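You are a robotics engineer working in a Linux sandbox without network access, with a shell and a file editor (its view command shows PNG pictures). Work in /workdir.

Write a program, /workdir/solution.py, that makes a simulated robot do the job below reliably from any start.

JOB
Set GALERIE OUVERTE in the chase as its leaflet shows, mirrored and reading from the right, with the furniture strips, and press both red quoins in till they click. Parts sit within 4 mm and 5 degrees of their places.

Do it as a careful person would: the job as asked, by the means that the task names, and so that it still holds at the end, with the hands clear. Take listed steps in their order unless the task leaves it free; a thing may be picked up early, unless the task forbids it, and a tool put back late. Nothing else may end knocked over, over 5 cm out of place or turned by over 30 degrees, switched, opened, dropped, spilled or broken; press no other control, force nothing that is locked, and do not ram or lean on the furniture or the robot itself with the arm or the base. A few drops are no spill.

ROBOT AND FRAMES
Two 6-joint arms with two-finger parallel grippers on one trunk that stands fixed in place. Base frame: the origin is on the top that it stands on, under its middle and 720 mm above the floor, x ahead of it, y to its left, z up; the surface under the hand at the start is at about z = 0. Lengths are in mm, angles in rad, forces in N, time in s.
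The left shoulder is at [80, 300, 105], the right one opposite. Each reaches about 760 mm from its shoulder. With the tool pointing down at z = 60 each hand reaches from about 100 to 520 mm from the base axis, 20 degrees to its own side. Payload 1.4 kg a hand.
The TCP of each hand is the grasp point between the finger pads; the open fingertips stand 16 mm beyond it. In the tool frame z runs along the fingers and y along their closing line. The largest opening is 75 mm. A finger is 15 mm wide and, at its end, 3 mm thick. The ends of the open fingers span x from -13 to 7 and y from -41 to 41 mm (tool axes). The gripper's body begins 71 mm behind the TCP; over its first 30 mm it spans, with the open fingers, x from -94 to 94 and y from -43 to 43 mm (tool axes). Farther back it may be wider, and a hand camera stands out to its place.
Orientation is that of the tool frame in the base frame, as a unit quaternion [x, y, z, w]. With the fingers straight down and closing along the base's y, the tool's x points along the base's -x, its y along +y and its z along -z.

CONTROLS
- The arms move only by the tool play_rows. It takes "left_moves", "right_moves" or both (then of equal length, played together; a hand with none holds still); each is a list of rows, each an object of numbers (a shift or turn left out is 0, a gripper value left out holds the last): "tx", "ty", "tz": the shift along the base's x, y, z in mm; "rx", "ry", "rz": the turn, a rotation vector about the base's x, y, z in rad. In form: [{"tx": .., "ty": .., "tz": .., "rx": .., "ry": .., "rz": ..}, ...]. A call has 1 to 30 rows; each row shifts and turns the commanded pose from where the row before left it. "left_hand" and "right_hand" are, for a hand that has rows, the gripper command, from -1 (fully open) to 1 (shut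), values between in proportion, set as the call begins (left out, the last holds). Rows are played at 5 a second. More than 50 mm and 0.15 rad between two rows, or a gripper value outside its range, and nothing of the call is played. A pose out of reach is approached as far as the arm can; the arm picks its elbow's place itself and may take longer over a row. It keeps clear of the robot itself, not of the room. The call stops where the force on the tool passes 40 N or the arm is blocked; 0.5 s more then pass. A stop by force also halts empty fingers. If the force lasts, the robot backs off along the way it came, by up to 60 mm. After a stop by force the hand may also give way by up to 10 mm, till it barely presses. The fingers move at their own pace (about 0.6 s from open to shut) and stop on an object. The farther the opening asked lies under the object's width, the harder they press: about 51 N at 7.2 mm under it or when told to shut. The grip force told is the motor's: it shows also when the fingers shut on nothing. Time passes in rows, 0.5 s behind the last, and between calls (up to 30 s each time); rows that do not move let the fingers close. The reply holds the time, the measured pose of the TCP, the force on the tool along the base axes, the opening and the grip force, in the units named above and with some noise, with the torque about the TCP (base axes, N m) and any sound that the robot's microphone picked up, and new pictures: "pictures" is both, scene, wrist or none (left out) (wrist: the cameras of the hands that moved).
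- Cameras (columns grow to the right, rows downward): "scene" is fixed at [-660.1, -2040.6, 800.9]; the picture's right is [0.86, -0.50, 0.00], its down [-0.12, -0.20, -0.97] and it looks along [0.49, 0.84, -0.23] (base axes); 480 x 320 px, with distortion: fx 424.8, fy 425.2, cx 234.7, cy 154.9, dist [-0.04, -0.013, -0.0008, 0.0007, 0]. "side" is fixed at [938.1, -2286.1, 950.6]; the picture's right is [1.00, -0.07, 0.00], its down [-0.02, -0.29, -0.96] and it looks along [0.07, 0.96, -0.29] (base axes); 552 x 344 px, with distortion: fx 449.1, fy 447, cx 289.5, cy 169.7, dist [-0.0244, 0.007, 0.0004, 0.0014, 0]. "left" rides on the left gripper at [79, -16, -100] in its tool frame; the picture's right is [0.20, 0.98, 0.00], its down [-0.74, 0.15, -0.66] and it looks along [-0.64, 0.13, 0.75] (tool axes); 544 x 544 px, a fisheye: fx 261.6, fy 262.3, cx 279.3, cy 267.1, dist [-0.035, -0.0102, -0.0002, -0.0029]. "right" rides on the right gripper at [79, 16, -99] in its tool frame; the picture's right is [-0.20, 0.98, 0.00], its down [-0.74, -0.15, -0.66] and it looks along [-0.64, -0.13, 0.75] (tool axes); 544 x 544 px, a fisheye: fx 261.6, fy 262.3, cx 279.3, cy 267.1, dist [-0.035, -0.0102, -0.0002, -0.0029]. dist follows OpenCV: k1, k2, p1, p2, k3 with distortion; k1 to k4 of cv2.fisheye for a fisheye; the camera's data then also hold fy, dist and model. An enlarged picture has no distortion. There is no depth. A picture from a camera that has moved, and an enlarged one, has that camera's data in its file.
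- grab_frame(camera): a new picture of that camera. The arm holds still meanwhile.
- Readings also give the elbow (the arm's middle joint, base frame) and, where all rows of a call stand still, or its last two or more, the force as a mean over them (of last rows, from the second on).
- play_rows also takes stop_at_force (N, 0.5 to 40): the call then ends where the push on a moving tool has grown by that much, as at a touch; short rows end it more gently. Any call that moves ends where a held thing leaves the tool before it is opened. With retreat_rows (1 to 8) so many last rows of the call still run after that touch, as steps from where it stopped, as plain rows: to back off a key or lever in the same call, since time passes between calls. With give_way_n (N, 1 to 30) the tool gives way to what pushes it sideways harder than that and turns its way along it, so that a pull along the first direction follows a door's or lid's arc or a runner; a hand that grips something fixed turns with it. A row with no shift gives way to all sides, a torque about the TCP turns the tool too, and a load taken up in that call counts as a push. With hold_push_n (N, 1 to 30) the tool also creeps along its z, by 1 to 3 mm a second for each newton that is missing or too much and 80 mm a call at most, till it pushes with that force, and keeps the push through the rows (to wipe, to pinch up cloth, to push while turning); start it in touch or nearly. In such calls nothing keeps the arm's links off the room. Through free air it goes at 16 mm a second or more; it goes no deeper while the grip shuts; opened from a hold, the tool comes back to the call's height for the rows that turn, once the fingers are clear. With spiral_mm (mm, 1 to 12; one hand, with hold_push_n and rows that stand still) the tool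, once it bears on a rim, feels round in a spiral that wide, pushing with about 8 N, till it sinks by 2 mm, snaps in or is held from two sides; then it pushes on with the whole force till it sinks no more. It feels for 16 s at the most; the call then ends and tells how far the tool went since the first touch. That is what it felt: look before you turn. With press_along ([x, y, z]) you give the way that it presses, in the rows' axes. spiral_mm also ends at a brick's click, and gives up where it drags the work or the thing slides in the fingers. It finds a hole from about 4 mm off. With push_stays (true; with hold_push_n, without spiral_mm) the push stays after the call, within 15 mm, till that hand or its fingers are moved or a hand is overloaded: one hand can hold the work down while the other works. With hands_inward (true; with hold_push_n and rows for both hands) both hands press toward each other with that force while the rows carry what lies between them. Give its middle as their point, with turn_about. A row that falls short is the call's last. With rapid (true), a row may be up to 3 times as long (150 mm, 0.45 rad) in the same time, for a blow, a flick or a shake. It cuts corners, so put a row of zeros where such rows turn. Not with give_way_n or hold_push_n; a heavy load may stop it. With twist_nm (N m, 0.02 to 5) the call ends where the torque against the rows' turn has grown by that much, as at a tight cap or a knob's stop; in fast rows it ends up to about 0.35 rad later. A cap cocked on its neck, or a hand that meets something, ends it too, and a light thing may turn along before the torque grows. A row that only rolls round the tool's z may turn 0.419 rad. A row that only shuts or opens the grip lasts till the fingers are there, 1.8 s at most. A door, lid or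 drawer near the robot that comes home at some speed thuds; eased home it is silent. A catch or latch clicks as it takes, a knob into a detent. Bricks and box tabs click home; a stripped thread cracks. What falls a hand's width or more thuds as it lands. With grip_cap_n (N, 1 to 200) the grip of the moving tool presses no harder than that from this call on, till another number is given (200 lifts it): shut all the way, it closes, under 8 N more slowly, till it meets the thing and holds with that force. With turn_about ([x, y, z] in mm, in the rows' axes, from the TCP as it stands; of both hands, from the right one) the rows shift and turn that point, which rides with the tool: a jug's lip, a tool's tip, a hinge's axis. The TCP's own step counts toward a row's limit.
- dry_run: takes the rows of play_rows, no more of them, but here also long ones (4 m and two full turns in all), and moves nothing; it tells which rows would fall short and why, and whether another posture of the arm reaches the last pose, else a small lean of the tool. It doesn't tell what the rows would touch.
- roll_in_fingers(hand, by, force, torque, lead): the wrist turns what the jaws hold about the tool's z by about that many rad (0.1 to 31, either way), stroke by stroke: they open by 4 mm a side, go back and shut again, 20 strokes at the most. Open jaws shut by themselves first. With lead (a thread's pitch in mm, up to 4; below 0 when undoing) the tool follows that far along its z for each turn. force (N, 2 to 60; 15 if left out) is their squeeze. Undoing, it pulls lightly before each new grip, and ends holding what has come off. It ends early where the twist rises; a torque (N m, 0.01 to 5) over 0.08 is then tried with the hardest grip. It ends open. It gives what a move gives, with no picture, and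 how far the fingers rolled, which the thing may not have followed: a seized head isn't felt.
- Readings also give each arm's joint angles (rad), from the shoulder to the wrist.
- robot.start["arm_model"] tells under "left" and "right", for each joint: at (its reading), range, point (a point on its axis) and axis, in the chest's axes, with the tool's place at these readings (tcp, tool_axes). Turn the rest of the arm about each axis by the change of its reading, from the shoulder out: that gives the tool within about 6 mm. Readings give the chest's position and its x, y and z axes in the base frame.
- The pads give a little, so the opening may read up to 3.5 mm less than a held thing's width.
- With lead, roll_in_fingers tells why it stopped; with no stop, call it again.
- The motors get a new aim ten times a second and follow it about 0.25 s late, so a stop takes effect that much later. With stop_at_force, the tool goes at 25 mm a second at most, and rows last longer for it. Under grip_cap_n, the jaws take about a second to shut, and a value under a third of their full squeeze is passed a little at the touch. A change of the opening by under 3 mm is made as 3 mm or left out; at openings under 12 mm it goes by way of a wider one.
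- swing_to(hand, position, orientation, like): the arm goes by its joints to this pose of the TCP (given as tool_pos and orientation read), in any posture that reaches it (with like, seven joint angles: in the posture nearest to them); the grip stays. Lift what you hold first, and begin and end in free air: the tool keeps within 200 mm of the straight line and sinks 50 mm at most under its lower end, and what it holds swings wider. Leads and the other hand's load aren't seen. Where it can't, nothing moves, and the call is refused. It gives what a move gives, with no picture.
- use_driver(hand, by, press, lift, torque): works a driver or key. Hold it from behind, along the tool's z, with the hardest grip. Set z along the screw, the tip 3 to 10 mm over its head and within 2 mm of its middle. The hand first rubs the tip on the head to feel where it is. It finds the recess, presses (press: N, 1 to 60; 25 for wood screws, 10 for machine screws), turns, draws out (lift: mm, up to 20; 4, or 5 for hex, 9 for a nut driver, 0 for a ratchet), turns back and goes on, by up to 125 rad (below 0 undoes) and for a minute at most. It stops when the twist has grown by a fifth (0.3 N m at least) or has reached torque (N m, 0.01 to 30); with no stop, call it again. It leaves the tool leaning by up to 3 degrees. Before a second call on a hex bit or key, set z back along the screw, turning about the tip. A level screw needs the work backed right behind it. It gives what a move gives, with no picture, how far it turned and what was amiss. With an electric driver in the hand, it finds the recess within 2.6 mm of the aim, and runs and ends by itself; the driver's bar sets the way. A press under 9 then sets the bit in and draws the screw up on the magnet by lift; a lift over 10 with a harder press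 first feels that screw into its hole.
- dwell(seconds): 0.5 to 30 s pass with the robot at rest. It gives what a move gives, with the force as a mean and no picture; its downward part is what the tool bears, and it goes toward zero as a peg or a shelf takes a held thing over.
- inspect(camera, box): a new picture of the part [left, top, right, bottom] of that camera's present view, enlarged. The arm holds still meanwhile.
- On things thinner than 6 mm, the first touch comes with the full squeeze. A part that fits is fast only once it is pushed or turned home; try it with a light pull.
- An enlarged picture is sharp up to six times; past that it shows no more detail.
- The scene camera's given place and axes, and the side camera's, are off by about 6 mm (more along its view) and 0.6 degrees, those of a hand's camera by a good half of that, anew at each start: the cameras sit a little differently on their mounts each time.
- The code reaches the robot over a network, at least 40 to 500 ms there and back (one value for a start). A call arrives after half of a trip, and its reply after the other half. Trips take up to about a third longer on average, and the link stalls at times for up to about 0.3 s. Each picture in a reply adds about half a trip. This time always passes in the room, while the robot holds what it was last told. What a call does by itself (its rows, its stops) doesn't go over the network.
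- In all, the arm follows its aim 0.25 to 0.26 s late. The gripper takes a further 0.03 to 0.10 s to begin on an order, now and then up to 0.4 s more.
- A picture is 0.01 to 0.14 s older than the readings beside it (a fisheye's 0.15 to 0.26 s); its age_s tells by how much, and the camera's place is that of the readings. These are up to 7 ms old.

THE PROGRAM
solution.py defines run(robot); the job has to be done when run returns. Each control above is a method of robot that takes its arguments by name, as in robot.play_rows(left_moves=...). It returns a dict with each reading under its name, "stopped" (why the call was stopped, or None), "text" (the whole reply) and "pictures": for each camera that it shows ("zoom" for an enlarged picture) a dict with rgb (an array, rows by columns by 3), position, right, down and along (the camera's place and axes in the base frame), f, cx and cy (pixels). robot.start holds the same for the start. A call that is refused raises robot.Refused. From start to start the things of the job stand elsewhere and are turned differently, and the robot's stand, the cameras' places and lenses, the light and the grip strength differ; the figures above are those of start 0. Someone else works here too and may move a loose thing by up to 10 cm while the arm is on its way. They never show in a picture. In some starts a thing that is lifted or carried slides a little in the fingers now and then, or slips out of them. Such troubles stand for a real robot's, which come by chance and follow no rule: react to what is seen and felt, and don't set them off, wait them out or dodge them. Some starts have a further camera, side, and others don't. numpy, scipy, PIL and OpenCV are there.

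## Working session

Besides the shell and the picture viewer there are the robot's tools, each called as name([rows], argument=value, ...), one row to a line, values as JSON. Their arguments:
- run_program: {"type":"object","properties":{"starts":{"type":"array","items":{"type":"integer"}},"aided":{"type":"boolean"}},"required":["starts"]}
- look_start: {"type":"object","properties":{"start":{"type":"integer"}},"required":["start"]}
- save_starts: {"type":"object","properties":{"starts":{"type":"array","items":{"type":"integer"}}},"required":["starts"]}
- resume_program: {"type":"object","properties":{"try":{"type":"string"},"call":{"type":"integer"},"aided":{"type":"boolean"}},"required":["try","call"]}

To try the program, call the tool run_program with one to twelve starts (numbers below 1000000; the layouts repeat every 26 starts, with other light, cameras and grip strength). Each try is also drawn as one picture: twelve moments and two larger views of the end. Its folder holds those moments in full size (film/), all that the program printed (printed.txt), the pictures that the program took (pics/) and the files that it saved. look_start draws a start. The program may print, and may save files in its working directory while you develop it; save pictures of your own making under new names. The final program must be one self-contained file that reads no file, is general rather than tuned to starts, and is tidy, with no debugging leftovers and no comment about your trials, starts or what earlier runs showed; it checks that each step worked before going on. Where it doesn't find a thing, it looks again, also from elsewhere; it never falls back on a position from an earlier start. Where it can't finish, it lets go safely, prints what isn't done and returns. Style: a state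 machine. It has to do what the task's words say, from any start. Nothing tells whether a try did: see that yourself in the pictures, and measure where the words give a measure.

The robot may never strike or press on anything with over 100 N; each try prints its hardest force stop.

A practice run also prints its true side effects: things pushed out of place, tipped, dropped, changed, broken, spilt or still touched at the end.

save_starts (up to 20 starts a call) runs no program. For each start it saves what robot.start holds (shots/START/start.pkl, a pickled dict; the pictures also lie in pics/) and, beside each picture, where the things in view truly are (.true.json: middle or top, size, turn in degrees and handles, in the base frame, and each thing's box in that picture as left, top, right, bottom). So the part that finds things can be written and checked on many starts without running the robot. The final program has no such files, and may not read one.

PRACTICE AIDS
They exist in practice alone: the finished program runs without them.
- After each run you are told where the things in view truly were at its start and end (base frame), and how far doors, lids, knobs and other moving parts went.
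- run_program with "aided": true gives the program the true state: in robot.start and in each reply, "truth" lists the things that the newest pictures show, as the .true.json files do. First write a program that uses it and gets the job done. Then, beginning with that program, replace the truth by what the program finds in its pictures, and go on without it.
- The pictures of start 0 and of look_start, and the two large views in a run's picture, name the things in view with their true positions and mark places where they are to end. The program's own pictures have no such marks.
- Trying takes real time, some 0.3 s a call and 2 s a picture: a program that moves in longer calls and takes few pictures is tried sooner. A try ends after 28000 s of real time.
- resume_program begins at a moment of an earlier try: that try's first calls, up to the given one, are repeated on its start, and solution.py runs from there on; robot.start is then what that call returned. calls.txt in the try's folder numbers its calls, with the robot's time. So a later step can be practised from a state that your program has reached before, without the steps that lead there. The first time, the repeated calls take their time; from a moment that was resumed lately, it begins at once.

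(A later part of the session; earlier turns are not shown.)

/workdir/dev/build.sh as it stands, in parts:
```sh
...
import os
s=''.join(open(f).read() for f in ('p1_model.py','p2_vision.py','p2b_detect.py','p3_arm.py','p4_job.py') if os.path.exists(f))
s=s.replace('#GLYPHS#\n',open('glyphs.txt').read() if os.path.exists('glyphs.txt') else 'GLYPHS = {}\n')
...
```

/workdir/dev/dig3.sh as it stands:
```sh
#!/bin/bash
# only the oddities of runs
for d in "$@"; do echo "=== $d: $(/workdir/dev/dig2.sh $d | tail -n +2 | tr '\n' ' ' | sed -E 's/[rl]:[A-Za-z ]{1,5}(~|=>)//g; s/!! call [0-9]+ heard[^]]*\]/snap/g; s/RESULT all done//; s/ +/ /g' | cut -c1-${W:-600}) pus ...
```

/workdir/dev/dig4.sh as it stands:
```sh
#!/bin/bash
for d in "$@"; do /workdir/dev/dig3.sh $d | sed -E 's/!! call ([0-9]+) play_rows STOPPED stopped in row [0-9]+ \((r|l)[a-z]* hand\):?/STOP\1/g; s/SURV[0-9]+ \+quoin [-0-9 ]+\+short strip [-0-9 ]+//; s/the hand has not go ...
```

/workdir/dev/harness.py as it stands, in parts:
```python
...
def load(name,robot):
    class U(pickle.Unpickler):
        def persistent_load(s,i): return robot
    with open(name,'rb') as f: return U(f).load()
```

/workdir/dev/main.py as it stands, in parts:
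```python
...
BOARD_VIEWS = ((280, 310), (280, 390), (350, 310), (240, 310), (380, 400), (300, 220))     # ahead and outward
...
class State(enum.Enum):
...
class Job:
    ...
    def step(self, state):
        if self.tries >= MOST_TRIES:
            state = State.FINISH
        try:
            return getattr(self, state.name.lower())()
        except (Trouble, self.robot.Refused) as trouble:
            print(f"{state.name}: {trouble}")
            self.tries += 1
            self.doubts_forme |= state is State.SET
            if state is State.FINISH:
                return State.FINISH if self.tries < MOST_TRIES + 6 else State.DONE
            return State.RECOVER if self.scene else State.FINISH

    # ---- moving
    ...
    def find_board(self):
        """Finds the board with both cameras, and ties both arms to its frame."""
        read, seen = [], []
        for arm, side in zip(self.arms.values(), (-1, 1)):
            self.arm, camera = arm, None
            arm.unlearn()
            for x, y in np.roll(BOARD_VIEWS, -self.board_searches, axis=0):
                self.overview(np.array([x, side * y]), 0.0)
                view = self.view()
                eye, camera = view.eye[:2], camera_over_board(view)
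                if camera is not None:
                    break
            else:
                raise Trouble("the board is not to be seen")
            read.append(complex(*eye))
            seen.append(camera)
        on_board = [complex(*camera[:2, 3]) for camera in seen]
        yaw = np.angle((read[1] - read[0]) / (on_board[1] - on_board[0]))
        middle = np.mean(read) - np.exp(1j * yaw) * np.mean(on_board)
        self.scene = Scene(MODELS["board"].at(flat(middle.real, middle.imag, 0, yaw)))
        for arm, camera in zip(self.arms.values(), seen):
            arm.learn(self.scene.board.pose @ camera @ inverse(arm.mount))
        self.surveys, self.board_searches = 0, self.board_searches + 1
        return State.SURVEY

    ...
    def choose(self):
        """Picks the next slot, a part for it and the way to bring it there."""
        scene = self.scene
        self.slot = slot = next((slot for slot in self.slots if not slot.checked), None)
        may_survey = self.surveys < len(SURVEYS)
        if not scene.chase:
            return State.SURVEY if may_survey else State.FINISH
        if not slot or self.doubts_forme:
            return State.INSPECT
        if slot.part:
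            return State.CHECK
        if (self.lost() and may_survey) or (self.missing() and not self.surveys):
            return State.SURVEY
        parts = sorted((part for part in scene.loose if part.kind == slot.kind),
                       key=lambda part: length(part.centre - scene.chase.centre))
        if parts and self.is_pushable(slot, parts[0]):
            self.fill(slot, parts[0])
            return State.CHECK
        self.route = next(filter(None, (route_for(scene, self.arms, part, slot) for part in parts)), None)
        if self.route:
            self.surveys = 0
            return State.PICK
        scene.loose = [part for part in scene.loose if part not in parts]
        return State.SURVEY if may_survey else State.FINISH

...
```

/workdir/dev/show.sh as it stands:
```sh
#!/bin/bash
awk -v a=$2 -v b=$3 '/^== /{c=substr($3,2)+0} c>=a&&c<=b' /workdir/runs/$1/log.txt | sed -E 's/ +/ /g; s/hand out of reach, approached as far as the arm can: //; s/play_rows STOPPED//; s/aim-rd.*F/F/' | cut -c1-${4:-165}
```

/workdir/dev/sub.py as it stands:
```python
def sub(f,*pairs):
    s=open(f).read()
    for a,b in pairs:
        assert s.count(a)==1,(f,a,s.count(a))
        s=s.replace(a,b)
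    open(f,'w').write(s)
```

run_program(starts=[74210,74211,74212,74213,74214,74215,74216,74217,74218,74219,74220,74221])

```text
start 74210: the program ran to its end; ended at 1110 s after 636 calls; force stops 0; side effects: none; picture: runs/039_start74210/film.png
truly, at the start (base frame, mm): iron chase middle [292.0, -149.0, 20.0], turned -89.0 degrees; letter g block middle [237.0, -381.0, 24.0], turned -92.0 degrees; letter a block middle [305.0, 216.0, 24.0], turned -89.0 degrees; letter l block middle [317.0, -379.0, 24.0], turned -86.0 degrees; letter e block middle [397.0, -377.0, 24.0], turned -90.0 degrees; letter r block middle [225.0, 214.0, 24.0], turned -87.0 degrees; letter i block middle [238.0, -441.0, 24.0], turned -91.0 degrees; letter e block middle [383.0, 283.0, 24.0], turned -88.0 degrees; long furniture strip middle [423.0, 63.0, 20.0], turned -89.0 degrees; letter o block middle [316.0, -319.0, 24.0], turned -91.0 degrees; letter u block middle [385.0, 218.0, 24.0], turned -88.0 degrees; letter v block middle [223.0, 279.0, 24.0], turned -92.0 degrees; letter e block middle [303.0, 281.0, 24.0], turned -89.0 degrees; letter r block middle [396.0, -317.0, 24.0], turned -86.0 degrees; letter t block middle [236.0, -321.0, 24.0], turned -90.0 degrees; letter e block middle [318.0, -439.0, 24.0], turned -87.0 degrees
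truly, at the end (base frame, mm): iron chase middle [293.0, -150.0, 20.0], turned -89.0 degrees; letter g block middle [342.0, -218.0, 27.0], turned -89.0 degrees; letter a block middle [342.0, -186.0, 27.0], turned -89.0 degrees; letter l block middle [341.0, -157.0, 27.0], turned -89.0 degrees; letter e block middle [340.0, -132.0, 27.0], turned -89.0 degrees; letter r block middle [281.0, -112.0, 27.0], turned -89.0 degrees; letter i block middle [339.0, -82.0, 27.0], turned -89.0 degrees; letter e block middle [280.0, -62.0, 27.0], turned -89.0 degrees; long furniture strip middle [252.0, -142.0, 23.0], turned -89.0 degrees; letter o block middle [283.0, -221.0, 27.0], turned -89.0 degrees; letter u block middle [283.0, -194.0, 27.0], turned -89.0 degrees; letter v block middle [282.0, -166.0, 27.0], turned -89.0 degrees; letter e block middle [281.0, -139.0, 27.0], turned -89.0 degrees; letter r block middle [340.0, -105.0, 27.0], turned -89.0 degrees; letter t block middle [280.0, -86.0, 27.0], turned -89.0 degrees; letter e block middle [339.0, -61.0, 27.0], turned -89.0 degrees
all done t 1110

start 74211: the program ran to its end; ended at 1245 s after 646 calls; force stops 0; side effects: none; picture: runs/039_start74211/film.png
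truly, at the start (base frame, mm): iron chase middle [273.0, -148.0, 20.0], turned -92.0 degrees; letter g block middle [204.0, -375.0, 24.0], turned -95.0 degrees; letter a block middle [308.0, 216.0, 24.0], turned -92.0 degrees; letter l block middle [284.0, -379.0, 24.0], turned -89.0 degrees; letter e block middle [364.0, -382.0, 24.0], turned -93.0 degrees; letter r block middle [228.0, 219.0, 24.0], turned -90.0 degrees; letter i block middle [202.0, -435.0, 24.0], turned -94.0 degrees; letter e block middle [390.0, 278.0, 24.0], turned -91.0 degrees; long furniture strip middle [417.0, 56.0, 20.0], turned -92.0 degrees; letter o block middle [287.0, -319.0, 24.0], turned -94.0 degrees; letter u block middle [388.0, 213.0, 24.0], turned -91.0 degrees; letter v block middle [231.0, 284.0, 24.0], turned -95.0 degrees; letter e block middle [311.0, 281.0, 24.0], turned -92.0 degrees; letter r block middle [366.0, -322.0, 24.0], turned -89.0 degrees; letter t block middle [207.0, -316.0, 24.0], turned -93.0 degrees; letter e block middle [282.0, -439.0, 24.0], turned -90.0 degrees
truly, at the end (base frame, mm): iron chase middle [275.0, -149.0, 20.0], turned -92.0 degrees; letter g block middle [320.0, -220.0, 27.0], turned -92.0 degrees; letter a block middle [321.0, -188.0, 27.0], turned -92.0 degrees; letter l block middle [322.0, -159.0, 27.0], turned -92.0 degrees; letter e block middle [323.0, -134.0, 27.0], turned -92.0 degrees; letter r block middle [265.0, -111.0, 27.0], turned -92.0 degrees; letter i block middle [325.0, -84.0, 27.0], turned -92.0 degrees; letter e block middle [267.0, -61.0, 27.0], turned -92.0 degrees; long furniture strip middle [234.0, -138.0, 23.0], turned -92.0 degrees; letter o block middle [261.0, -220.0, 27.0], turned -92.0 degrees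; letter u block middle [262.0, -193.0, 27.0], turned -92.0 degrees; letter v block middle [263.0, -164.0, 27.0], turned -92.0 degrees; letter e block middle [264.0, -137.0, 27.0], turned -92.0 degrees; letter r block middle [324.0, -107.0, 27.0], turned -92.0 degrees; letter t block middle [266.0, -84.0, 27.0], turned -92.0 degrees; letter e block middle [326.0, -63.0, 27.0], turned -92.0 degrees
all done t 1244

start 74212: the program ran to its end; ended at 1013 s after 644 calls; force stops 0; side effects: none; picture: runs/039_start74212/film.png
truly, at the start (base frame, mm): iron chase middle [297.0, -139.0, 20.0], turned -88.0 degrees; letter g block middle [243.0, -371.0, 24.0], turned -91.0 degrees; letter a block middle [306.0, 227.0, 24.0], turned -88.0 degrees; letter l block middle [323.0, -368.0, 24.0], turned -85.0 degrees; letter e block middle [403.0, -366.0, 24.0], turned -89.0 degrees; letter r block middle [226.0, 224.0, 24.0], turned -86.0 degrees; letter i block middle [245.0, -430.0, 24.0], turned -90.0 degrees; letter e block middle [384.0, 294.0, 24.0], turned -87.0 degrees; long furniture strip middle [425.0, 75.0, 20.0], turned -88.0 degrees; letter o block middle [322.0, -308.0, 24.0], turned -90.0 degrees; letter u block middle [386.0, 229.0, 24.0], turned -87.0 degrees; letter v block middle [224.0, 289.0, 24.0], turned -91.0 degrees; letter e block middle [304.0, 292.0, 24.0], turned -88.0 degrees; letter r block middle [402.0, -306.0, 24.0], turned -85.0 degrees; letter t block middle [242.0, -311.0, 24.0], turned -89.0 degrees; letter e block middle [325.0, -428.0, 24.0], turned -86.0 degrees
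truly, at the end (base frame, mm): iron chase middle [298.0, -140.0, 20.0], turned -88.0 degrees; letter g block middle [349.0, -208.0, 27.0], turned -88.0 degrees; letter a block middle [347.0, -176.0, 27.0], turned -88.0 degrees; letter l block middle [346.0, -146.0, 27.0], turned -88.0 degrees; letter e block middle [345.0, -122.0, 27.0], turned -88.0 degrees; letter r block middle [285.0, -102.0, 27.0], turned -88.0 degrees; letter i block middle [344.0, -71.0, 27.0], turned -88.0 degrees; letter e block middle [284.0, -52.0, 27.0], turned -88.0 degrees; long furniture strip middle [257.0, -133.0, 23.0], turned -88.0 degrees; letter o block middle [289.0, -212.0, 27.0], turned -88.0 degrees; letter u block middle [288.0, -184.0, 27.0], turned -88.0 degrees; letter v block middle [287.0, -156.0, 27.0], turned -88.0 degrees; letter e block middle [286.0, -129.0, 27.0], turned -88.0 degrees; letter r block middle [344.0, -95.0, 27.0], turned -88.0 degrees; letter t block middle [284.0, -76.0, 27.0], turned -88.0 degrees; letter e block middle [343.0, -51.0, 27.0], turned -88.0 degrees
all done t 1013

start 74213: the program ran to its end; ended at 999 s after 648 calls; force stops 0; side effects: none; picture: runs/039_start74213/film.png
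truly, at the start (base frame, mm): iron chase middle [302.0, -130.0, 20.0], turned -90.0 degrees; letter g block middle [242.0, -360.0, 24.0], turned -93.0 degrees; letter a block middle [321.0, 235.0, 24.0], turned -90.0 degrees; letter l block middle [322.0, -360.0, 24.0], turned -87.0 degrees; letter e block middle [402.0, -360.0, 24.0], turned -91.0 degrees; letter r block middle [241.0, 235.0, 24.0], turned -88.0 degrees; letter i block middle [242.0, -420.0, 24.0], turned -92.0 degrees; letter e block middle [401.0, 300.0, 24.0], turned -89.0 degrees; long furniture strip middle [436.0, 80.0, 20.0], turned -90.0 degrees; letter o block middle [322.0, -300.0, 24.0], turned -92.0 degrees; letter u block middle [401.0, 235.0, 24.0], turned -89.0 degrees; letter v block middle [241.0, 300.0, 24.0], turned -93.0 degrees; letter e block middle [321.0, 300.0, 24.0], turned -90.0 degrees; letter r block middle [402.0, -300.0, 24.0], turned -87.0 degrees; letter t block middle [242.0, -300.0, 24.0], turned -91.0 degrees; letter e block middle [322.0, -420.0, 24.0], turned -88.0 degrees
truly, at the end (base frame, mm): iron chase middle [303.0, -130.0, 20.0], turned -90.0 degrees; letter g block middle [351.0, -200.0, 27.0], turned -90.0 degrees; letter a block middle [351.0, -168.0, 27.0], turned -90.0 degrees; letter l block middle [351.0, -139.0, 27.0], turned -90.0 degrees; letter e block middle [350.0, -114.0, 27.0], turned -90.0 degrees; letter r block middle [291.0, -93.0, 27.0], turned -90.0 degrees; letter i block middle [350.0, -63.0, 27.0], turned -90.0 degrees; letter e block middle [291.0, -43.0, 27.0], turned -90.0 degrees; long furniture strip middle [262.0, -122.0, 23.0], turned -90.0 degrees; letter o block middle [292.0, -202.0, 27.0], turned -90.0 degrees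; letter u block middle [292.0, -175.0, 27.0], turned -90.0 degrees; letter v block middle [291.0, -146.0, 27.0], turned -90.0 degrees; letter e block middle [291.0, -119.0, 27.0], turned -90.0 degrees; letter r block middle [350.0, -87.0, 27.0], turned -90.0 degrees; letter t block middle [291.0, -66.0, 27.0], turned -90.0 degrees; letter e block middle [350.0, -43.0, 27.0], turned -90.0 degrees
all done t 999

start 74214: the program ran to its end; ended at 1180 s after 640 calls; force stops 0; side effects: none; picture: runs/039_start74214/film.png
truly, at the start (base frame, mm): iron chase middle [302.0, -146.0, 20.0], turned -90.0 degrees; letter g block middle [244.0, -377.0, 24.0], turned -93.0 degrees; letter a block middle [319.0, 219.0, 24.0], turned -90.0 degrees; letter l block middle [324.0, -376.0, 24.0], turned -87.0 degrees; letter e block middle [404.0, -375.0, 24.0], turned -91.0 degrees; letter r block middle [239.0, 218.0, 24.0], turned -88.0 degrees; letter i block middle [244.0, -437.0, 24.0], turned -92.0 degrees; letter e block middle [398.0, 285.0, 24.0], turned -89.0 degrees; long furniture strip middle [435.0, 65.0, 20.0], turned -90.0 degrees; letter o block middle [323.0, -316.0, 24.0], turned -92.0 degrees; letter u block middle [399.0, 220.0, 24.0], turned -89.0 degrees; letter v block middle [238.0, 283.0, 24.0], turned -93.0 degrees; letter e block middle [318.0, 284.0, 24.0], turned -90.0 degrees; letter r block middle [403.0, -315.0, 24.0], turned -87.0 degrees; letter t block middle [243.0, -317.0, 24.0], turned -91.0 degrees; letter e block middle [324.0, -436.0, 24.0], turned -88.0 degrees
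truly, at the end (base frame, mm): iron chase middle [306.0, -147.0, 20.0], turned -90.0 degrees; letter g block middle [354.0, -216.0, 27.0], turned -90.0 degrees; letter a block middle [354.0, -184.0, 27.0], turned -90.0 degrees; letter l block middle [354.0, -155.0, 27.0], turned -90.0 degrees; letter e block middle [354.0, -130.0, 27.0], turned -90.0 degrees; letter r block middle [295.0, -109.0, 27.0], turned -90.0 degrees; letter i block middle [354.0, -80.0, 27.0], turned -90.0 degrees; letter e block middle [295.0, -59.0, 27.0], turned -90.0 degrees; long furniture strip middle [265.0, -138.0, 23.0], turned -90.0 degrees; letter o block middle [294.0, -218.0, 27.0], turned -90.0 degrees; letter u block middle [295.0, -191.0, 27.0], turned -90.0 degrees; letter v block middle [295.0, -163.0, 27.0], turned -90.0 degrees; letter e block middle [295.0, -136.0, 27.0], turned -90.0 degrees; letter r block middle [354.0, -103.0, 27.0], turned -90.0 degrees; letter t block middle [295.0, -82.0, 27.0], turned -90.0 degrees; letter e block middle [354.0, -59.0, 27.0], turned -90.0 degrees
all done t 1180

start 74215: the program ran to its end; ended at 1175 s after 647 calls; force stops 0; side effects: none; picture: runs/039_start74215/film.png
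truly, at the start (base frame, mm): iron chase middle [292.0, -124.0, 20.0], turned -88.0 degrees; letter g block middle [239.0, -355.0, 24.0], turned -91.0 degrees; letter a block middle [302.0, 242.0, 24.0], turned -88.0 degrees; letter l block middle [319.0, -353.0, 24.0], turned -85.0 degrees; letter e block middle [399.0, -351.0, 24.0], turned -89.0 degrees; letter r block middle [222.0, 240.0, 24.0], turned -86.0 degrees; letter i block middle [241.0, -415.0, 24.0], turned -90.0 degrees; letter e block middle [380.0, 309.0, 24.0], turned -87.0 degrees; long furniture strip middle [421.0, 90.0, 20.0], turned -88.0 degrees; letter o block middle [317.0, -293.0, 24.0], turned -90.0 degrees; letter u block middle [382.0, 244.0, 24.0], turned -87.0 degrees; letter v block middle [220.0, 305.0, 24.0], turned -91.0 degrees; letter e block middle [300.0, 307.0, 24.0], turned -88.0 degrees; letter r block middle [397.0, -291.0, 24.0], turned -85.0 degrees; letter t block middle [237.0, -295.0, 24.0], turned -89.0 degrees; letter e block middle [321.0, -413.0, 24.0], turned -86.0 degrees
truly, at the end (base frame, mm): iron chase middle [293.0, -124.0, 20.0], turned -88.0 degrees; letter g block middle [343.0, -192.0, 27.0], turned -88.0 degrees; letter a block middle [342.0, -160.0, 27.0], turned -88.0 degrees; letter l block middle [341.0, -131.0, 27.0], turned -88.0 degrees; letter e block middle [341.0, -106.0, 27.0], turned -88.0 degrees; letter r block middle [281.0, -87.0, 27.0], turned -88.0 degrees; letter i block middle [339.0, -56.0, 27.0], turned -88.0 degrees; letter e block middle [280.0, -36.0, 27.0], turned -88.0 degrees; long furniture strip middle [252.0, -117.0, 23.0], turned -88.0 degrees; letter o block middle [284.0, -196.0, 27.0], turned -88.0 degrees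; letter u block middle [283.0, -169.0, 27.0], turned -88.0 degrees; letter v block middle [282.0, -140.0, 27.0], turned -88.0 degrees; letter e block middle [282.0, -113.0, 27.0], turned -88.0 degrees; letter r block middle [340.0, -79.0, 27.0], turned -88.0 degrees; letter t block middle [280.0, -60.0, 27.0], turned -88.0 degrees; letter e block middle [339.0, -35.0, 27.0], turned -88.0 degrees
all done t 1175

start 74216: the program ran to its end; ended at 1167 s after 688 calls; force stops 0; side effects: none; picture: runs/039_start74216/film.png
truly, at the start (base frame, mm): iron chase middle [276.0, -151.0, 20.0], turned -92.0 degrees; letter g block middle [208.0, -379.0, 24.0], turned -95.0 degrees; letter a block middle [308.0, 213.0, 24.0], turned -92.0 degrees; letter l block middle [288.0, -382.0, 24.0], turned -89.0 degrees; letter e block middle [368.0, -384.0, 24.0], turned -93.0 degrees; letter r block middle [228.0, 216.0, 24.0], turned -90.0 degrees; letter i block middle [206.0, -439.0, 24.0], turned -94.0 degrees; letter e block middle [390.0, 275.0, 24.0], turned -91.0 degrees; long furniture strip middle [417.0, 54.0, 20.0], turned -92.0 degrees; letter o block middle [290.0, -322.0, 24.0], turned -94.0 degrees; letter u block middle [387.0, 210.0, 24.0], turned -91.0 degrees; letter v block middle [230.0, 281.0, 24.0], turned -95.0 degrees; letter e block middle [310.0, 278.0, 24.0], turned -92.0 degrees; letter r block middle [370.0, -324.0, 24.0], turned -89.0 degrees; letter t block middle [210.0, -319.0, 24.0], turned -93.0 degrees; letter e block middle [286.0, -442.0, 24.0], turned -90.0 degrees
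truly, at the end (base frame, mm): iron chase middle [277.0, -152.0, 20.0], turned -92.0 degrees; letter g block middle [322.0, -223.0, 27.0], turned -92.0 degrees; letter a block middle [324.0, -191.0, 27.0], turned -92.0 degrees; letter l block middle [325.0, -162.0, 27.0], turned -92.0 degrees; letter e block middle [325.0, -137.0, 27.0], turned -92.0 degrees; letter r block middle [267.0, -114.0, 27.0], turned -92.0 degrees; letter i block middle [327.0, -87.0, 27.0], turned -92.0 degrees; letter e block middle [269.0, -64.0, 27.0], turned -92.0 degrees; long furniture strip middle [236.0, -142.0, 23.0], turned -92.0 degrees; letter o block middle [263.0, -223.0, 27.0], turned -92.0 degrees; letter u block middle [264.0, -196.0, 27.0], turned -92.0 degrees; letter v block middle [265.0, -167.0, 27.0], turned -92.0 degrees; letter e block middle [266.0, -140.0, 27.0], turned -92.0 degrees; letter r block middle [326.0, -110.0, 27.0], turned -92.0 degrees; letter t block middle [268.0, -87.0, 27.0], turned -92.0 degrees; letter e block middle [328.0, -66.0, 27.0], turned -92.0 degrees
all done t 1167

start 74217: the program ran to its end; ended at 1222 s after 682 calls; force stops 0; side effects: none; picture: runs/039_start74217/film.png
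truly, at the start (base frame, mm): iron chase middle [297.0, -119.0, 20.0], turned -88.0 degrees; letter g block middle [243.0, -351.0, 24.0], turned -91.0 degrees; letter a block middle [306.0, 246.0, 24.0], turned -88.0 degrees; letter l block middle [323.0, -349.0, 24.0], turned -85.0 degrees; letter e block middle [403.0, -346.0, 24.0], turned -89.0 degrees; letter r block middle [226.0, 244.0, 24.0], turned -86.0 degrees; letter i block middle [245.0, -411.0, 24.0], turned -90.0 degrees; letter e block middle [384.0, 313.0, 24.0], turned -87.0 degrees; long furniture strip middle [425.0, 94.0, 20.0], turned -88.0 degrees; letter o block middle [321.0, -289.0, 24.0], turned -90.0 degrees; letter u block middle [386.0, 248.0, 24.0], turned -87.0 degrees; letter v block middle [224.0, 309.0, 24.0], turned -91.0 degrees; letter e block middle [304.0, 311.0, 24.0], turned -88.0 degrees; letter r block middle [401.0, -287.0, 24.0], turned -85.0 degrees; letter t block middle [241.0, -291.0, 24.0], turned -89.0 degrees; letter e block middle [325.0, -409.0, 24.0], turned -86.0 degrees
truly, at the end (base frame, mm): iron chase middle [298.0, -120.0, 20.0], turned -88.0 degrees; letter g block middle [348.0, -188.0, 27.0], turned -88.0 degrees; letter a block middle [347.0, -156.0, 27.0], turned -88.0 degrees; letter l block middle [346.0, -127.0, 27.0], turned -88.0 degrees; letter e block middle [346.0, -102.0, 27.0], turned -88.0 degrees; letter r block middle [286.0, -82.0, 27.0], turned -88.0 degrees; letter i block middle [344.0, -51.0, 27.0], turned -88.0 degrees; letter e block middle [284.0, -32.0, 27.0], turned -88.0 degrees; long furniture strip middle [257.0, -112.0, 23.0], turned -88.0 degrees; letter o block middle [289.0, -192.0, 27.0], turned -88.0 degrees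; letter u block middle [288.0, -165.0, 27.0], turned -88.0 degrees; letter v block middle [288.0, -136.0, 27.0], turned -88.0 degrees; letter e block middle [287.0, -109.0, 27.0], turned -88.0 degrees; letter r block middle [345.0, -75.0, 27.0], turned -88.0 degrees; letter t block middle [285.0, -56.0, 27.0], turned -88.0 degrees; letter e block middle [343.0, -30.0, 27.0], turned -88.0 degrees
all done t 1221

start 74218: the program ran to its end; ended at 994 s after 643 calls; force stops 0; side effects: none; picture: runs/039_start74218/film.png
truly, at the start (base frame, mm): iron chase middle [291.0, -143.0, 20.0], turned -90.0 degrees; letter g block middle [232.0, -373.0, 24.0], turned -93.0 degrees; letter a block middle [309.0, 222.0, 24.0], turned -90.0 degrees; letter l block middle [312.0, -373.0, 24.0], turned -87.0 degrees; letter e block middle [392.0, -372.0, 24.0], turned -91.0 degrees; letter r block middle [229.0, 222.0, 24.0], turned -88.0 degrees; letter i block middle [232.0, -433.0, 24.0], turned -92.0 degrees; letter e block middle [389.0, 288.0, 24.0], turned -89.0 degrees; long furniture strip middle [425.0, 68.0, 20.0], turned -90.0 degrees; letter o block middle [311.0, -313.0, 24.0], turned -92.0 degrees; letter u block middle [389.0, 223.0, 24.0], turned -89.0 degrees; letter v block middle [229.0, 287.0, 24.0], turned -93.0 degrees; letter e block middle [309.0, 287.0, 24.0], turned -90.0 degrees; letter r block middle [391.0, -312.0, 24.0], turned -87.0 degrees; letter t block middle [231.0, -313.0, 24.0], turned -91.0 degrees; letter e block middle [312.0, -433.0, 24.0], turned -88.0 degrees
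truly, at the end (base frame, mm): iron chase middle [291.0, -143.0, 20.0], turned -90.0 degrees; letter g block middle [339.0, -212.0, 27.0], turned -90.0 degrees; letter a block middle [339.0, -180.0, 27.0], turned -90.0 degrees; letter l block middle [339.0, -151.0, 27.0], turned -90.0 degrees; letter e block middle [339.0, -126.0, 27.0], turned -90.0 degrees; letter r block middle [280.0, -105.0, 27.0], turned -90.0 degrees; letter i block middle [339.0, -76.0, 27.0], turned -90.0 degrees; letter e block middle [279.0, -55.0, 27.0], turned -90.0 degrees; long furniture strip middle [250.0, -135.0, 23.0], turned -90.0 degrees; letter o block middle [280.0, -215.0, 27.0], turned -90.0 degrees; letter u block middle [280.0, -188.0, 27.0], turned -90.0 degrees; letter v block middle [280.0, -159.0, 27.0], turned -90.0 degrees; letter e block middle [280.0, -132.0, 27.0], turned -90.0 degrees; letter r block middle [339.0, -100.0, 27.0], turned -90.0 degrees; letter t block middle [280.0, -79.0, 27.0], turned -90.0 degrees; letter e block middle [339.0, -55.0, 27.0], turned -90.0 degrees
all done t 994

start 74219: the program ran to its end; ended at 1060 s after 652 calls; force stops 0; side effects: none; picture: runs/039_start74219/film.png
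truly, at the start (base frame, mm): iron chase middle [293.0, -127.0, 20.0], turned -91.0 degrees; letter g block middle [230.0, -356.0, 24.0], turned -94.0 degrees; letter a block middle [317.0, 238.0, 24.0], turned -91.0 degrees; letter l block middle [310.0, -357.0, 24.0], turned -88.0 degrees; letter e block middle [390.0, -358.0, 24.0], turned -92.0 degrees; letter r block middle [237.0, 239.0, 24.0], turned -89.0 degrees; letter i block middle [229.0, -416.0, 24.0], turned -93.0 degrees; letter e block middle [398.0, 302.0, 24.0], turned -90.0 degrees; long furniture strip middle [430.0, 82.0, 20.0], turned -91.0 degrees; letter o block middle [311.0, -297.0, 24.0], turned -93.0 degrees; letter u block middle [397.0, 237.0, 24.0], turned -90.0 degrees; letter v block middle [238.0, 304.0, 24.0], turned -94.0 degrees; letter e block middle [318.0, 303.0, 24.0], turned -91.0 degrees; letter r block middle [391.0, -298.0, 24.0], turned -88.0 degrees; letter t block middle [231.0, -296.0, 24.0], turned -92.0 degrees; letter e block middle [309.0, -417.0, 24.0], turned -89.0 degrees
truly, at the end (base frame, mm): iron chase middle [294.0, -127.0, 20.0], turned -90.0 degrees; letter g block middle [342.0, -197.0, 27.0], turned -90.0 degrees; letter a block middle [342.0, -165.0, 27.0], turned -90.0 degrees; letter l block middle [342.0, -136.0, 27.0], turned -90.0 degrees; letter e block middle [342.0, -39.0, 27.0], turned -90.0 degrees; letter r block middle [283.0, -90.0, 27.0], turned -90.0 degrees; letter i block middle [342.0, -60.0, 27.0], turned -90.0 degrees; letter e block middle [283.0, -40.0, 27.0], turned -90.0 degrees; long furniture strip middle [253.0, -118.0, 23.0], turned -90.0 degrees; letter o block middle [282.0, -199.0, 27.0], turned -90.0 degrees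; letter u block middle [282.0, -172.0, 27.0], turned -90.0 degrees; letter v block middle [283.0, -143.0, 27.0], turned -90.0 degrees; letter e block middle [283.0, -116.0, 27.0], turned -90.0 degrees; letter r block middle [342.0, -84.0, 27.0], turned -90.0 degrees; letter t block middle [283.0, -63.0, 27.0], turned -90.0 degrees; letter e block middle [342.0, -111.0, 27.0], turned -90.0 degrees
all done t 1060

start 74220: the program ran to its end; ended at 1242 s after 667 calls; force stops 0; side effects: none; picture: runs/039_start74220/film.png
truly, at the start (base frame, mm): iron chase middle [288.0, -153.0, 20.0], turned -89.0 degrees; letter g block middle [234.0, -384.0, 24.0], turned -92.0 degrees; letter a block middle [300.0, 213.0, 24.0], turned -89.0 degrees; letter l block middle [314.0, -382.0, 24.0], turned -86.0 degrees; letter e block middle [394.0, -380.0, 24.0], turned -90.0 degrees; letter r block middle [220.0, 211.0, 24.0], turned -87.0 degrees; letter i block middle [235.0, -444.0, 24.0], turned -91.0 degrees; letter e block middle [378.0, 280.0, 24.0], turned -88.0 degrees; long furniture strip middle [419.0, 60.0, 20.0], turned -89.0 degrees; letter o block middle [312.0, -322.0, 24.0], turned -91.0 degrees; letter u block middle [380.0, 215.0, 24.0], turned -88.0 degrees; letter v block middle [219.0, 276.0, 24.0], turned -92.0 degrees; letter e block middle [299.0, 278.0, 24.0], turned -89.0 degrees; letter r block middle [392.0, -320.0, 24.0], turned -86.0 degrees; letter t block middle [232.0, -324.0, 24.0], turned -90.0 degrees; letter e block middle [315.0, -442.0, 24.0], turned -87.0 degrees
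truly, at the end (base frame, mm): iron chase middle [289.0, -153.0, 20.0], turned -89.0 degrees; letter g block middle [339.0, -222.0, 27.0], turned -89.0 degrees; letter a block middle [338.0, -190.0, 27.0], turned -89.0 degrees; letter l block middle [338.0, -160.0, 27.0], turned -89.0 degrees; letter e block middle [337.0, -136.0, 27.0], turned -89.0 degrees; letter r block middle [277.0, -116.0, 27.0], turned -89.0 degrees; letter i block middle [336.0, -85.0, 27.0], turned -89.0 degrees; letter e block middle [276.0, -65.0, 27.0], turned -89.0 degrees; long furniture strip middle [248.0, -146.0, 23.0], turned -89.0 degrees; letter o block middle [280.0, -225.0, 27.0], turned -89.0 degrees; letter u block middle [279.0, -198.0, 27.0], turned -89.0 degrees; letter v block middle [279.0, -169.0, 27.0], turned -89.0 degrees; letter e block middle [278.0, -142.0, 27.0], turned -89.0 degrees; letter r block middle [336.0, -109.0, 27.0], turned -89.0 degrees; letter t block middle [277.0, -89.0, 27.0], turned -89.0 degrees; letter e block middle [336.0, -64.0, 27.0], turned -89.0 degrees
all done t 1242

start 74221: the program ran to its end; ended at 1252 s after 658 calls; force stops 0; side effects: none; picture: runs/039_start74221/film.png
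truly, at the start (base frame, mm): iron chase middle [294.0, -155.0, 20.0], turned -91.0 degrees; letter g block middle [232.0, -384.0, 24.0], turned -94.0 degrees; letter a block middle [318.0, 210.0, 24.0], turned -91.0 degrees; letter l block middle [312.0, -385.0, 24.0], turned -88.0 degrees; letter e block middle [392.0, -386.0, 24.0], turned -92.0 degrees; letter r block middle [238.0, 211.0, 24.0], turned -89.0 degrees; letter i block middle [231.0, -444.0, 24.0], turned -93.0 degrees; letter e block middle [399.0, 274.0, 24.0], turned -90.0 degrees; long furniture strip middle [432.0, 54.0, 20.0], turned -91.0 degrees; letter o block middle [312.0, -325.0, 24.0], turned -93.0 degrees; letter u block middle [398.0, 209.0, 24.0], turned -90.0 degrees; letter v block middle [239.0, 276.0, 24.0], turned -94.0 degrees; letter e block middle [319.0, 275.0, 24.0], turned -91.0 degrees; letter r block middle [392.0, -326.0, 24.0], turned -88.0 degrees; letter t block middle [232.0, -324.0, 24.0], turned -92.0 degrees; letter e block middle [311.0, -445.0, 24.0], turned -89.0 degrees
truly, at the end (base frame, mm): iron chase middle [295.0, -155.0, 20.0], turned -91.0 degrees; letter g block middle [342.0, -225.0, 27.0], turned -91.0 degrees; letter a block middle [343.0, -193.0, 27.0], turned -91.0 degrees; letter l block middle [343.0, -164.0, 27.0], turned -91.0 degrees; letter e block middle [343.0, -139.0, 27.0], turned -91.0 degrees; letter r block middle [284.0, -117.0, 27.0], turned -91.0 degrees; letter i block middle [344.0, -89.0, 27.0], turned -91.0 degrees; letter e block middle [285.0, -67.0, 27.0], turned -91.0 degrees; long furniture strip middle [254.0, -146.0, 23.0], turned -91.0 degrees; letter o block middle [283.0, -226.0, 27.0], turned -91.0 degrees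; letter u block middle [283.0, -199.0, 27.0], turned -91.0 degrees; letter v block middle [284.0, -171.0, 27.0], turned -91.0 degrees; letter e block middle [284.0, -144.0, 27.0], turned -91.0 degrees; letter r block middle [344.0, -112.0, 27.0], turned -91.0 degrees; letter t block middle [285.0, -91.0, 27.0], turned -91.0 degrees; letter e block middle [344.0, -68.0, 27.0], turned -91.0 degrees
all done t 1252
```

```bash
cd /workdir/dev; W=400 ./dig4.sh $(cd ../runs; ls -d 039_*); ls ../runs/039_start74210 | grep -v -E '^(l|v|ck)[0-9]'
```

```text
=== 039_start74210: snap snap t 1110  pushes 17
=== 039_start74211:  SURV36 +quoin 434 -327 21 -3 +A 271 154 24 9 -A {c91 PICK: A moved} {c208 PUT_ASIDE: place on board won't do} snap snap t 1244  pushes 18
=== 039_start74212: SURV21 +quoin 473 -304 21 1 -A +short strip 474 196 20 2 +A 298 172 24 -1 snap snap t 1013  pushes 19
=== 039_start74213: snap snap t 999  pushes 19
=== 039_start74214: snap snap t 1180  pushes 17
=== 039_start74215: {c366 CHECK: V doesn't show clearly} snap snap t 1175  pushes 18
=== 039_start74216: V {c385 PICK: V moved} SURV391 +V 276 118 23 -52 snap snap t 1167  pushes 17
=== 039_start74217: O {c80 SET: G has slid in fingers} +O 348 -310 23 -1 STOP575 +long strip 378 48 20 43 snap snap t 1221  pushes 17
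=== 039_start74218:  +V 256 273 24 -2 SURV35 +quoin 466 -311 21 0 snap snap t 994  pushes 17
=== 039_start74219: {c160 PICK: fingers have not shut on E} +E 377 -432 24 4 snap snap t 1060  pushes 17
=== 039_start74220: snap snap t 1242  pushes 17
=== 039_start74221: snap snap t 1252  pushes 18
calls.txt
film
film.png
log.txt
pics
printed.txt
solution.py
```

View /workdir/runs/039_start74216/film.png

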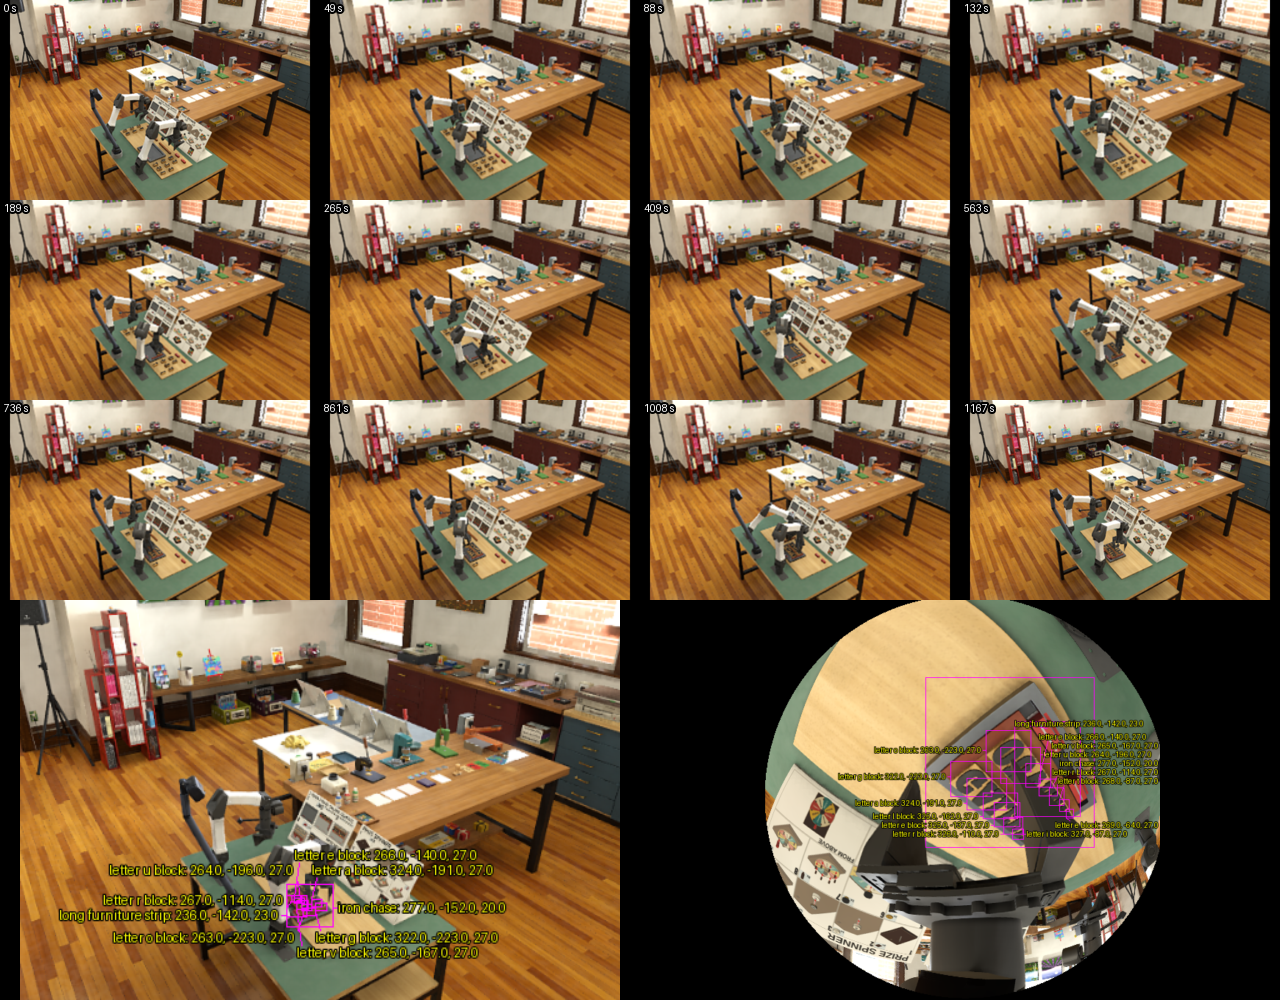

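```bash
cd /workdir/dev; ./show.sh 039_start74217 560 600 200 | head -50; python3 - <<'EOF'
import glob,cv2,numpy as np,pickle
ims=[]
for d in sorted(glob.glob('/workdir/runs/039_*')):
    f=sorted(glob.glob(d+'/l[0-9]*.pkl'),key=lambda p:int(p.split('/l')[-1][:-4]))[-1]
    x=pickle.load(open(f,'rb')); im=x['pic']['rgb'][...,::-1]
    ims.append(cv2.resize(im[60:400,100:460],(360,340)))
cv2.imwrite('/tmp/ends.png',np.vstack([np.hstack(ims[i:i+4]) for i in (0,4,8)]))
EOF
```

```text
== PUT_ASIDE c560 t1002 ('long strip', 16)
 carry c563(3) l err [ 0.5 1.8 -0.7 0.5 0.7 -0.3] F [ 2.8 -1.8 0.3] w 16.0
 look c564 n 1134 0.89 innov [ 0.4 0.9 0.5 0.1 0.1 -0. ] 0.7s low: ['short strip 45 0.37']
 held long strip [81.7 1. 1. ] [-1.2 0.5 1.1 -1.3 0.3 0.2]
 creep c565(1) l err [-0.1 1. 1.1 0.6 -0.1 -0.1] F [ 1.2 -2.6 -0.7] w 16.0
== CHOOSE c567 t1015 
 route right long strip [378. 48.] toolyaw 135 open 39 lean -0.00 tilt 0.0>0.0 chase 0.0s
== PICK c567 t1015 ('long strip', 16)
 travel c569(2) l err [-0.2 -1.4 1.2 -0.4 0.4 -0. ] F [ 1.4 -1. 0.6] w 28.8
 travel c570(1) r err [ 0.7 0.8 4.7 0.3 -0.3 -0.3] F [-3. -3.6 -0.8] w 39.1
 look c571 n 947 0.95 innov [ 1. -0.3 0.8 0.2 0. -0. ] 0.5s low: []
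 unsure long strip [134.39 1. 1. ] [-0.9 -1.8 -0. -0. -0. -0. ]
 creep c573(2) r err [-0.4 0.1 0.2 0.1 0. -0.2] F [2.2 2.8 1.1] w 39.1
== SET c574 t1028 ('long strip', 16)
 !! call 575  stopped in row 5 (right hand): the held thing left the tool; the commanded pose is now the measured one []
 carry c575(1) r err [129.2 161.9 2.8 0.4 -0.6 43.4] F [1. 1.6 0. ] w 0.0
SET: the long strip has slipped out of the fingers
== RECOVER c575 t1030 ('long strip', 16)
 travel c576(1) r err [-1.2 0.1 -4.8 -0.4 0.6 -0. ] F [2.9 3.6 1.3] w 75.0
 look c577 n 783 0.96 innov [-0.4 -0.4 -0.4 -0.2 0.2 0. ] 3.9s low: []
 NEW long strip [378. 48. 20.] 43 up [ 0. -0. 1.]
== CHOOSE c577 t1031 
== INSPECT c577 t1031 ('long strip', 16)
 travel c578(1) r err [ 0.8 -0.8 2.6 -0.8 0.7 0.1] F [3.4 1.7 0.2] w 75.0
 look c579 n 2090 0.90 innov [-1.2 -0. -0.2 0.1 -0.1 0.4] 0.7s low: []
== CHOOSE c579 t1040 
 route right long strip [378. 48.] toolyaw 133 open 39 lean 0.00 tilt 0.0>0.0 chase 0.0s
== PICK c579 t1040 ('long strip', 16)
 travel c580(1) r err [ 0.5 0.3 2.9 0.6 0.1 -0.5] F [ -9.7 -13.6 -4.3] w 39.1
 look c581 n 878 0.95 innov [ 0.5 -0. 1.1 0. -0.1 0. ] 0.5s low: []
 unsure long strip [135.86 0.97 0.96] [ 0.2 0.2 -0. -0. -0. 0.1]
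 creep c582(1) r err [-0.7 -1. -0.7 -0.2 0.4 -0.2] F [ -8.1 -11. -2.5] w 39.1
== SET c583 t1051 ('long strip', 16)
 carry c586(3) r err [-2.3 0.2 3.4 0.3 -0.1 0.2] F [-0.2 -0.1 0.8] w 16.0
 look c587 n 1362 0.92 innov [-0.8 -0.2 -0.2 -0.1 -0.1 0.2] 3.0s low: []
 held long strip [79.01 0.77 0.75] [-0.4 -0.3 0.1 0. -0. -0.1]
 creep c588(1) r err [-0. -0.8 -0.5 -0.4 0.1 -0.2] F [0.8 2.6 1.3] w 16.0
 creep c590(2) r err [ 0.1 -0.1 -0. -0. -0.2 0. ] F [0.7 0.6 0.1] w 16.0
 creep c591(1) r err [0.5 3.4 1. 0.5 0. 0.1] F [0.1 3. 0.8] w 16.0
 creep c593(2) r err [ 1.3 2.6 3.1 0.3 -0.4 0.1] F [-1.3 -0.5 5.4] w 16.0
== CHECK c595 t1073 ('long strip', 16)
 look c596 n 1382 0.88 innov [ 0.8 -0.2 0.1 0.1 -0. -0. ] 0.7s low: ['long strip 105 0.47']
 unsure long strip [105.96 0.47 0.46] [0. 0. 0. 0. 0. 0.]
 off slot [-5.7 -0. 1. 0. -0. -0.4]
== PUSH c596 t1073 ('long strip', 16)
 travel c597(1) r err [ 1.5 -0.7 0.9 0.1 0.3 0.1] F [3.1 1.7 0.5] w 0.0
 creep c598(1) r err [ 0.5 -0.2 2.3 0. -0.1 0.2] F [-0.6 0.2 -0.7] w 0.0
 creep c600(2) r err [-0.3 -0.7 -0.1 0.1 -0.2 0.1] F [-0.3 0.2 0.8] w 0.0
 creep c601(1) r err [-1.7 -1.4 0.6 -0.1 -0. -0.1] F [-1.8 -1.9 -0.2] w 0.0
 creep c602(1) r err [ 0.7 0.7 -0. -0.1 -0.1 -0. ] F [ 3.1 2.3 -0.4] w 0.0
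```

View /tmp/ends.png

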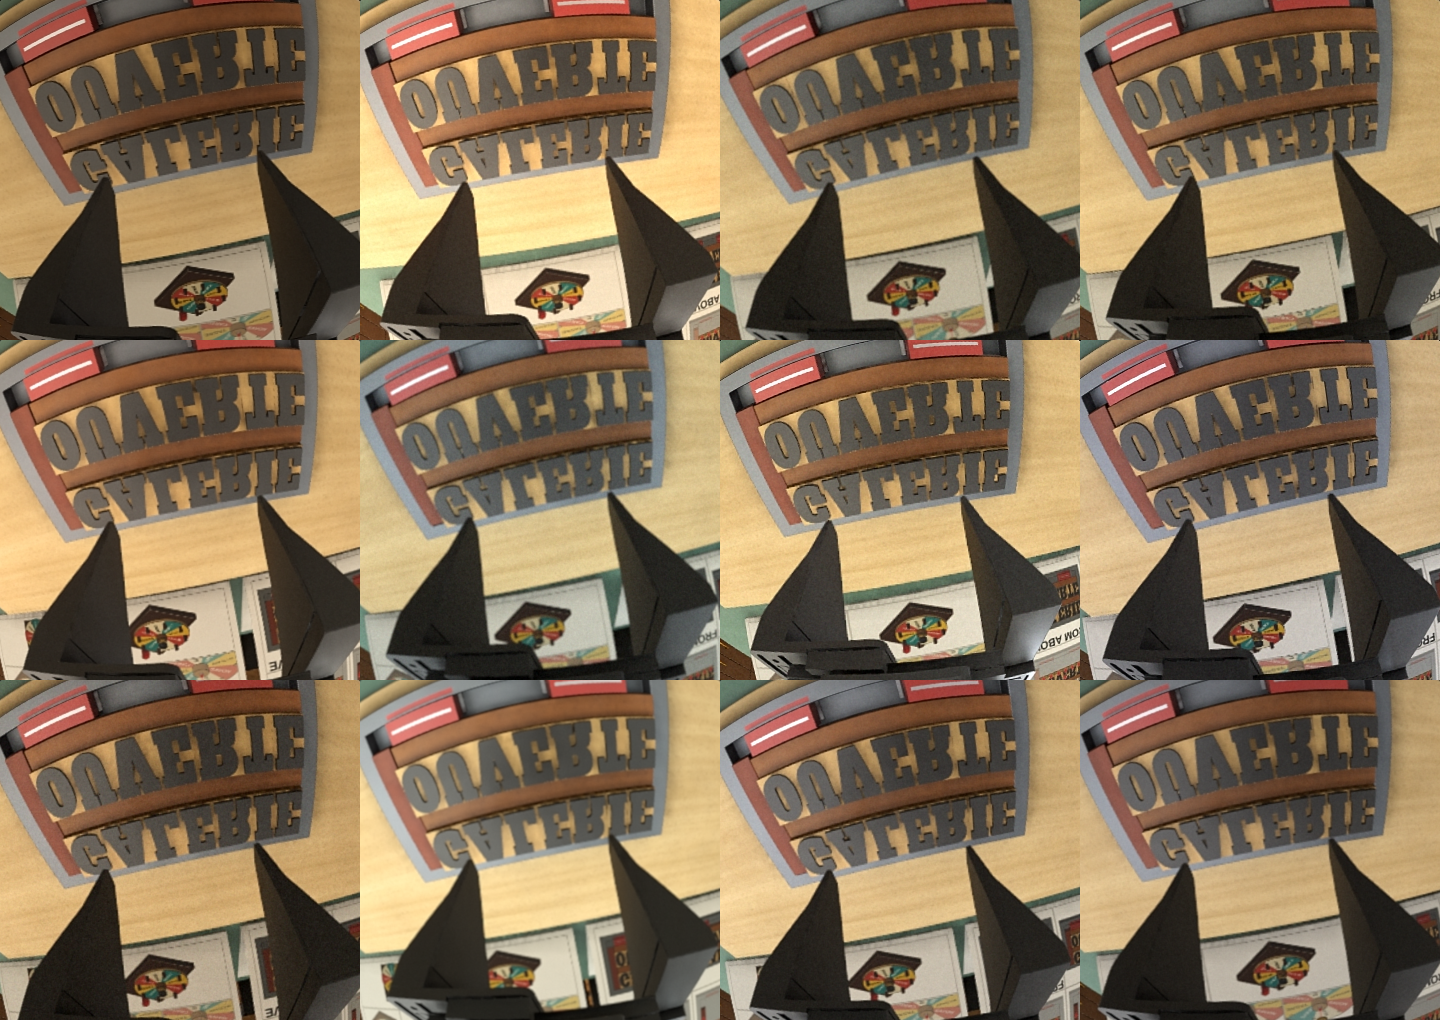

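```bash
cd /workdir/dev; python3 - <<'EOF'
from sub import sub
sub('p4_job.py',('''            return State.RECOVER if self.scene else State.FINISH
''','''            if not self.scene:
                return State.FIND_BOARD if self.board_searches < len(BOARD_VIEWS) else State.FINISH
            return State.RECOVER
'''),
('''        read, seen = [], []
        for arm, side''','''        read, seen, spots = [], [], np.roll(BOARD_VIEWS, -self.board_searches, axis=0)
        self.board_searches += 1
        for arm, side'''),
('''            for x, y in np.roll(BOARD_VIEWS, -self.board_searches, axis=0):
''','''            for x, y in spots:
'''),
('''        self.surveys, self.board_searches = 0, self.board_searches + 1
''','''        self.surveys = 0
'''))
EOF
./build.sh; python3 -c "import main"; awk 'length>120' main.py | wc -l; grep -n "board_searches" main.py; grep -n -E "open\(|pickle|import |truth|/workdir|TODO|debug" main.py; grep -n "print(" main.py
python3 - <<'EOF'
import ast,collections
src=open('/workdir/dev/main.py').read(); t=ast.parse(src)
names=collections.Counter(n.id for n in ast.walk(t) if isinstance(n,ast.Name))
attrs=collections.Counter(n.attr for n in ast.walk(t) if isinstance(n,ast.Attribute))
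for n in ast.walk(t):
    if isinstance(n,(ast.FunctionDef,ast.ClassDef)) and not names[n.name] and not attrs[n.name]: print('unused def',n.name)
for n in t.body:
    if isinstance(n,ast.Assign):
        for x in ast.walk(n.targets[0]):
            if isinstance(x,ast.Name) and names[x.id]<2: print('unused const',x.id)
for f in ast.walk(t):
    if isinstance(f,ast.FunctionDef):
        st={n.id for n in ast.walk(f) if isinstance(n,ast.Name) and isinstance(n.ctx,ast.Store)}|{a.arg for a in f.args.args}
        ld={n.id for n in ast.walk(f) if isinstance(n,ast.Name) and isinstance(n.ctx,ast.Load)}
        u=st-ld-{'_','self'}
        if u: print(f.name,u)
EOF
```

```text
0
1373:        self.tries = self.board_searches = self.surveys = self.unclear_looks = 0
1387:                return State.FIND_BOARD if self.board_searches < len(BOARD_VIEWS) else State.FINISH
1615:        read, seen, spots = [], [], np.roll(BOARD_VIEWS, -self.board_searches, axis=0)
1616:        self.board_searches += 1
1866:        if not self.scene.set and self.tries > 4 * self.board_searches:
14:import copy
15:import enum
16:import itertools
17:from collections import Counter
18:from dataclasses import dataclass
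19:from typing import NamedTuple
21:import cv2
22:import numpy as np
23:from scipy.spatial.transform import Rotation
996:    # ---- readings and truth
1605:    def reopen(self, slot, is_seen):
1769:            self.reopen(slot, False)
1779:                self.reopen(slot, True)
1854:            self.reopen(slot, True)
1381:            print(f"{state.name}: {trouble}")
1903:    print("Not done: " + "; ".join(job.undone()) if job.undone() else "The forme is set and locked.")
unused def run
unused def __init__
unused def __init__
unused def __init__
unused def __init__
unused def __init__
unused def __init__
unused def find_board
unused def survey
unused def choose
unused def pick
unused def put_aside
unused def check
unused def inspect
unused def press
unused def recover
unused def finish
```

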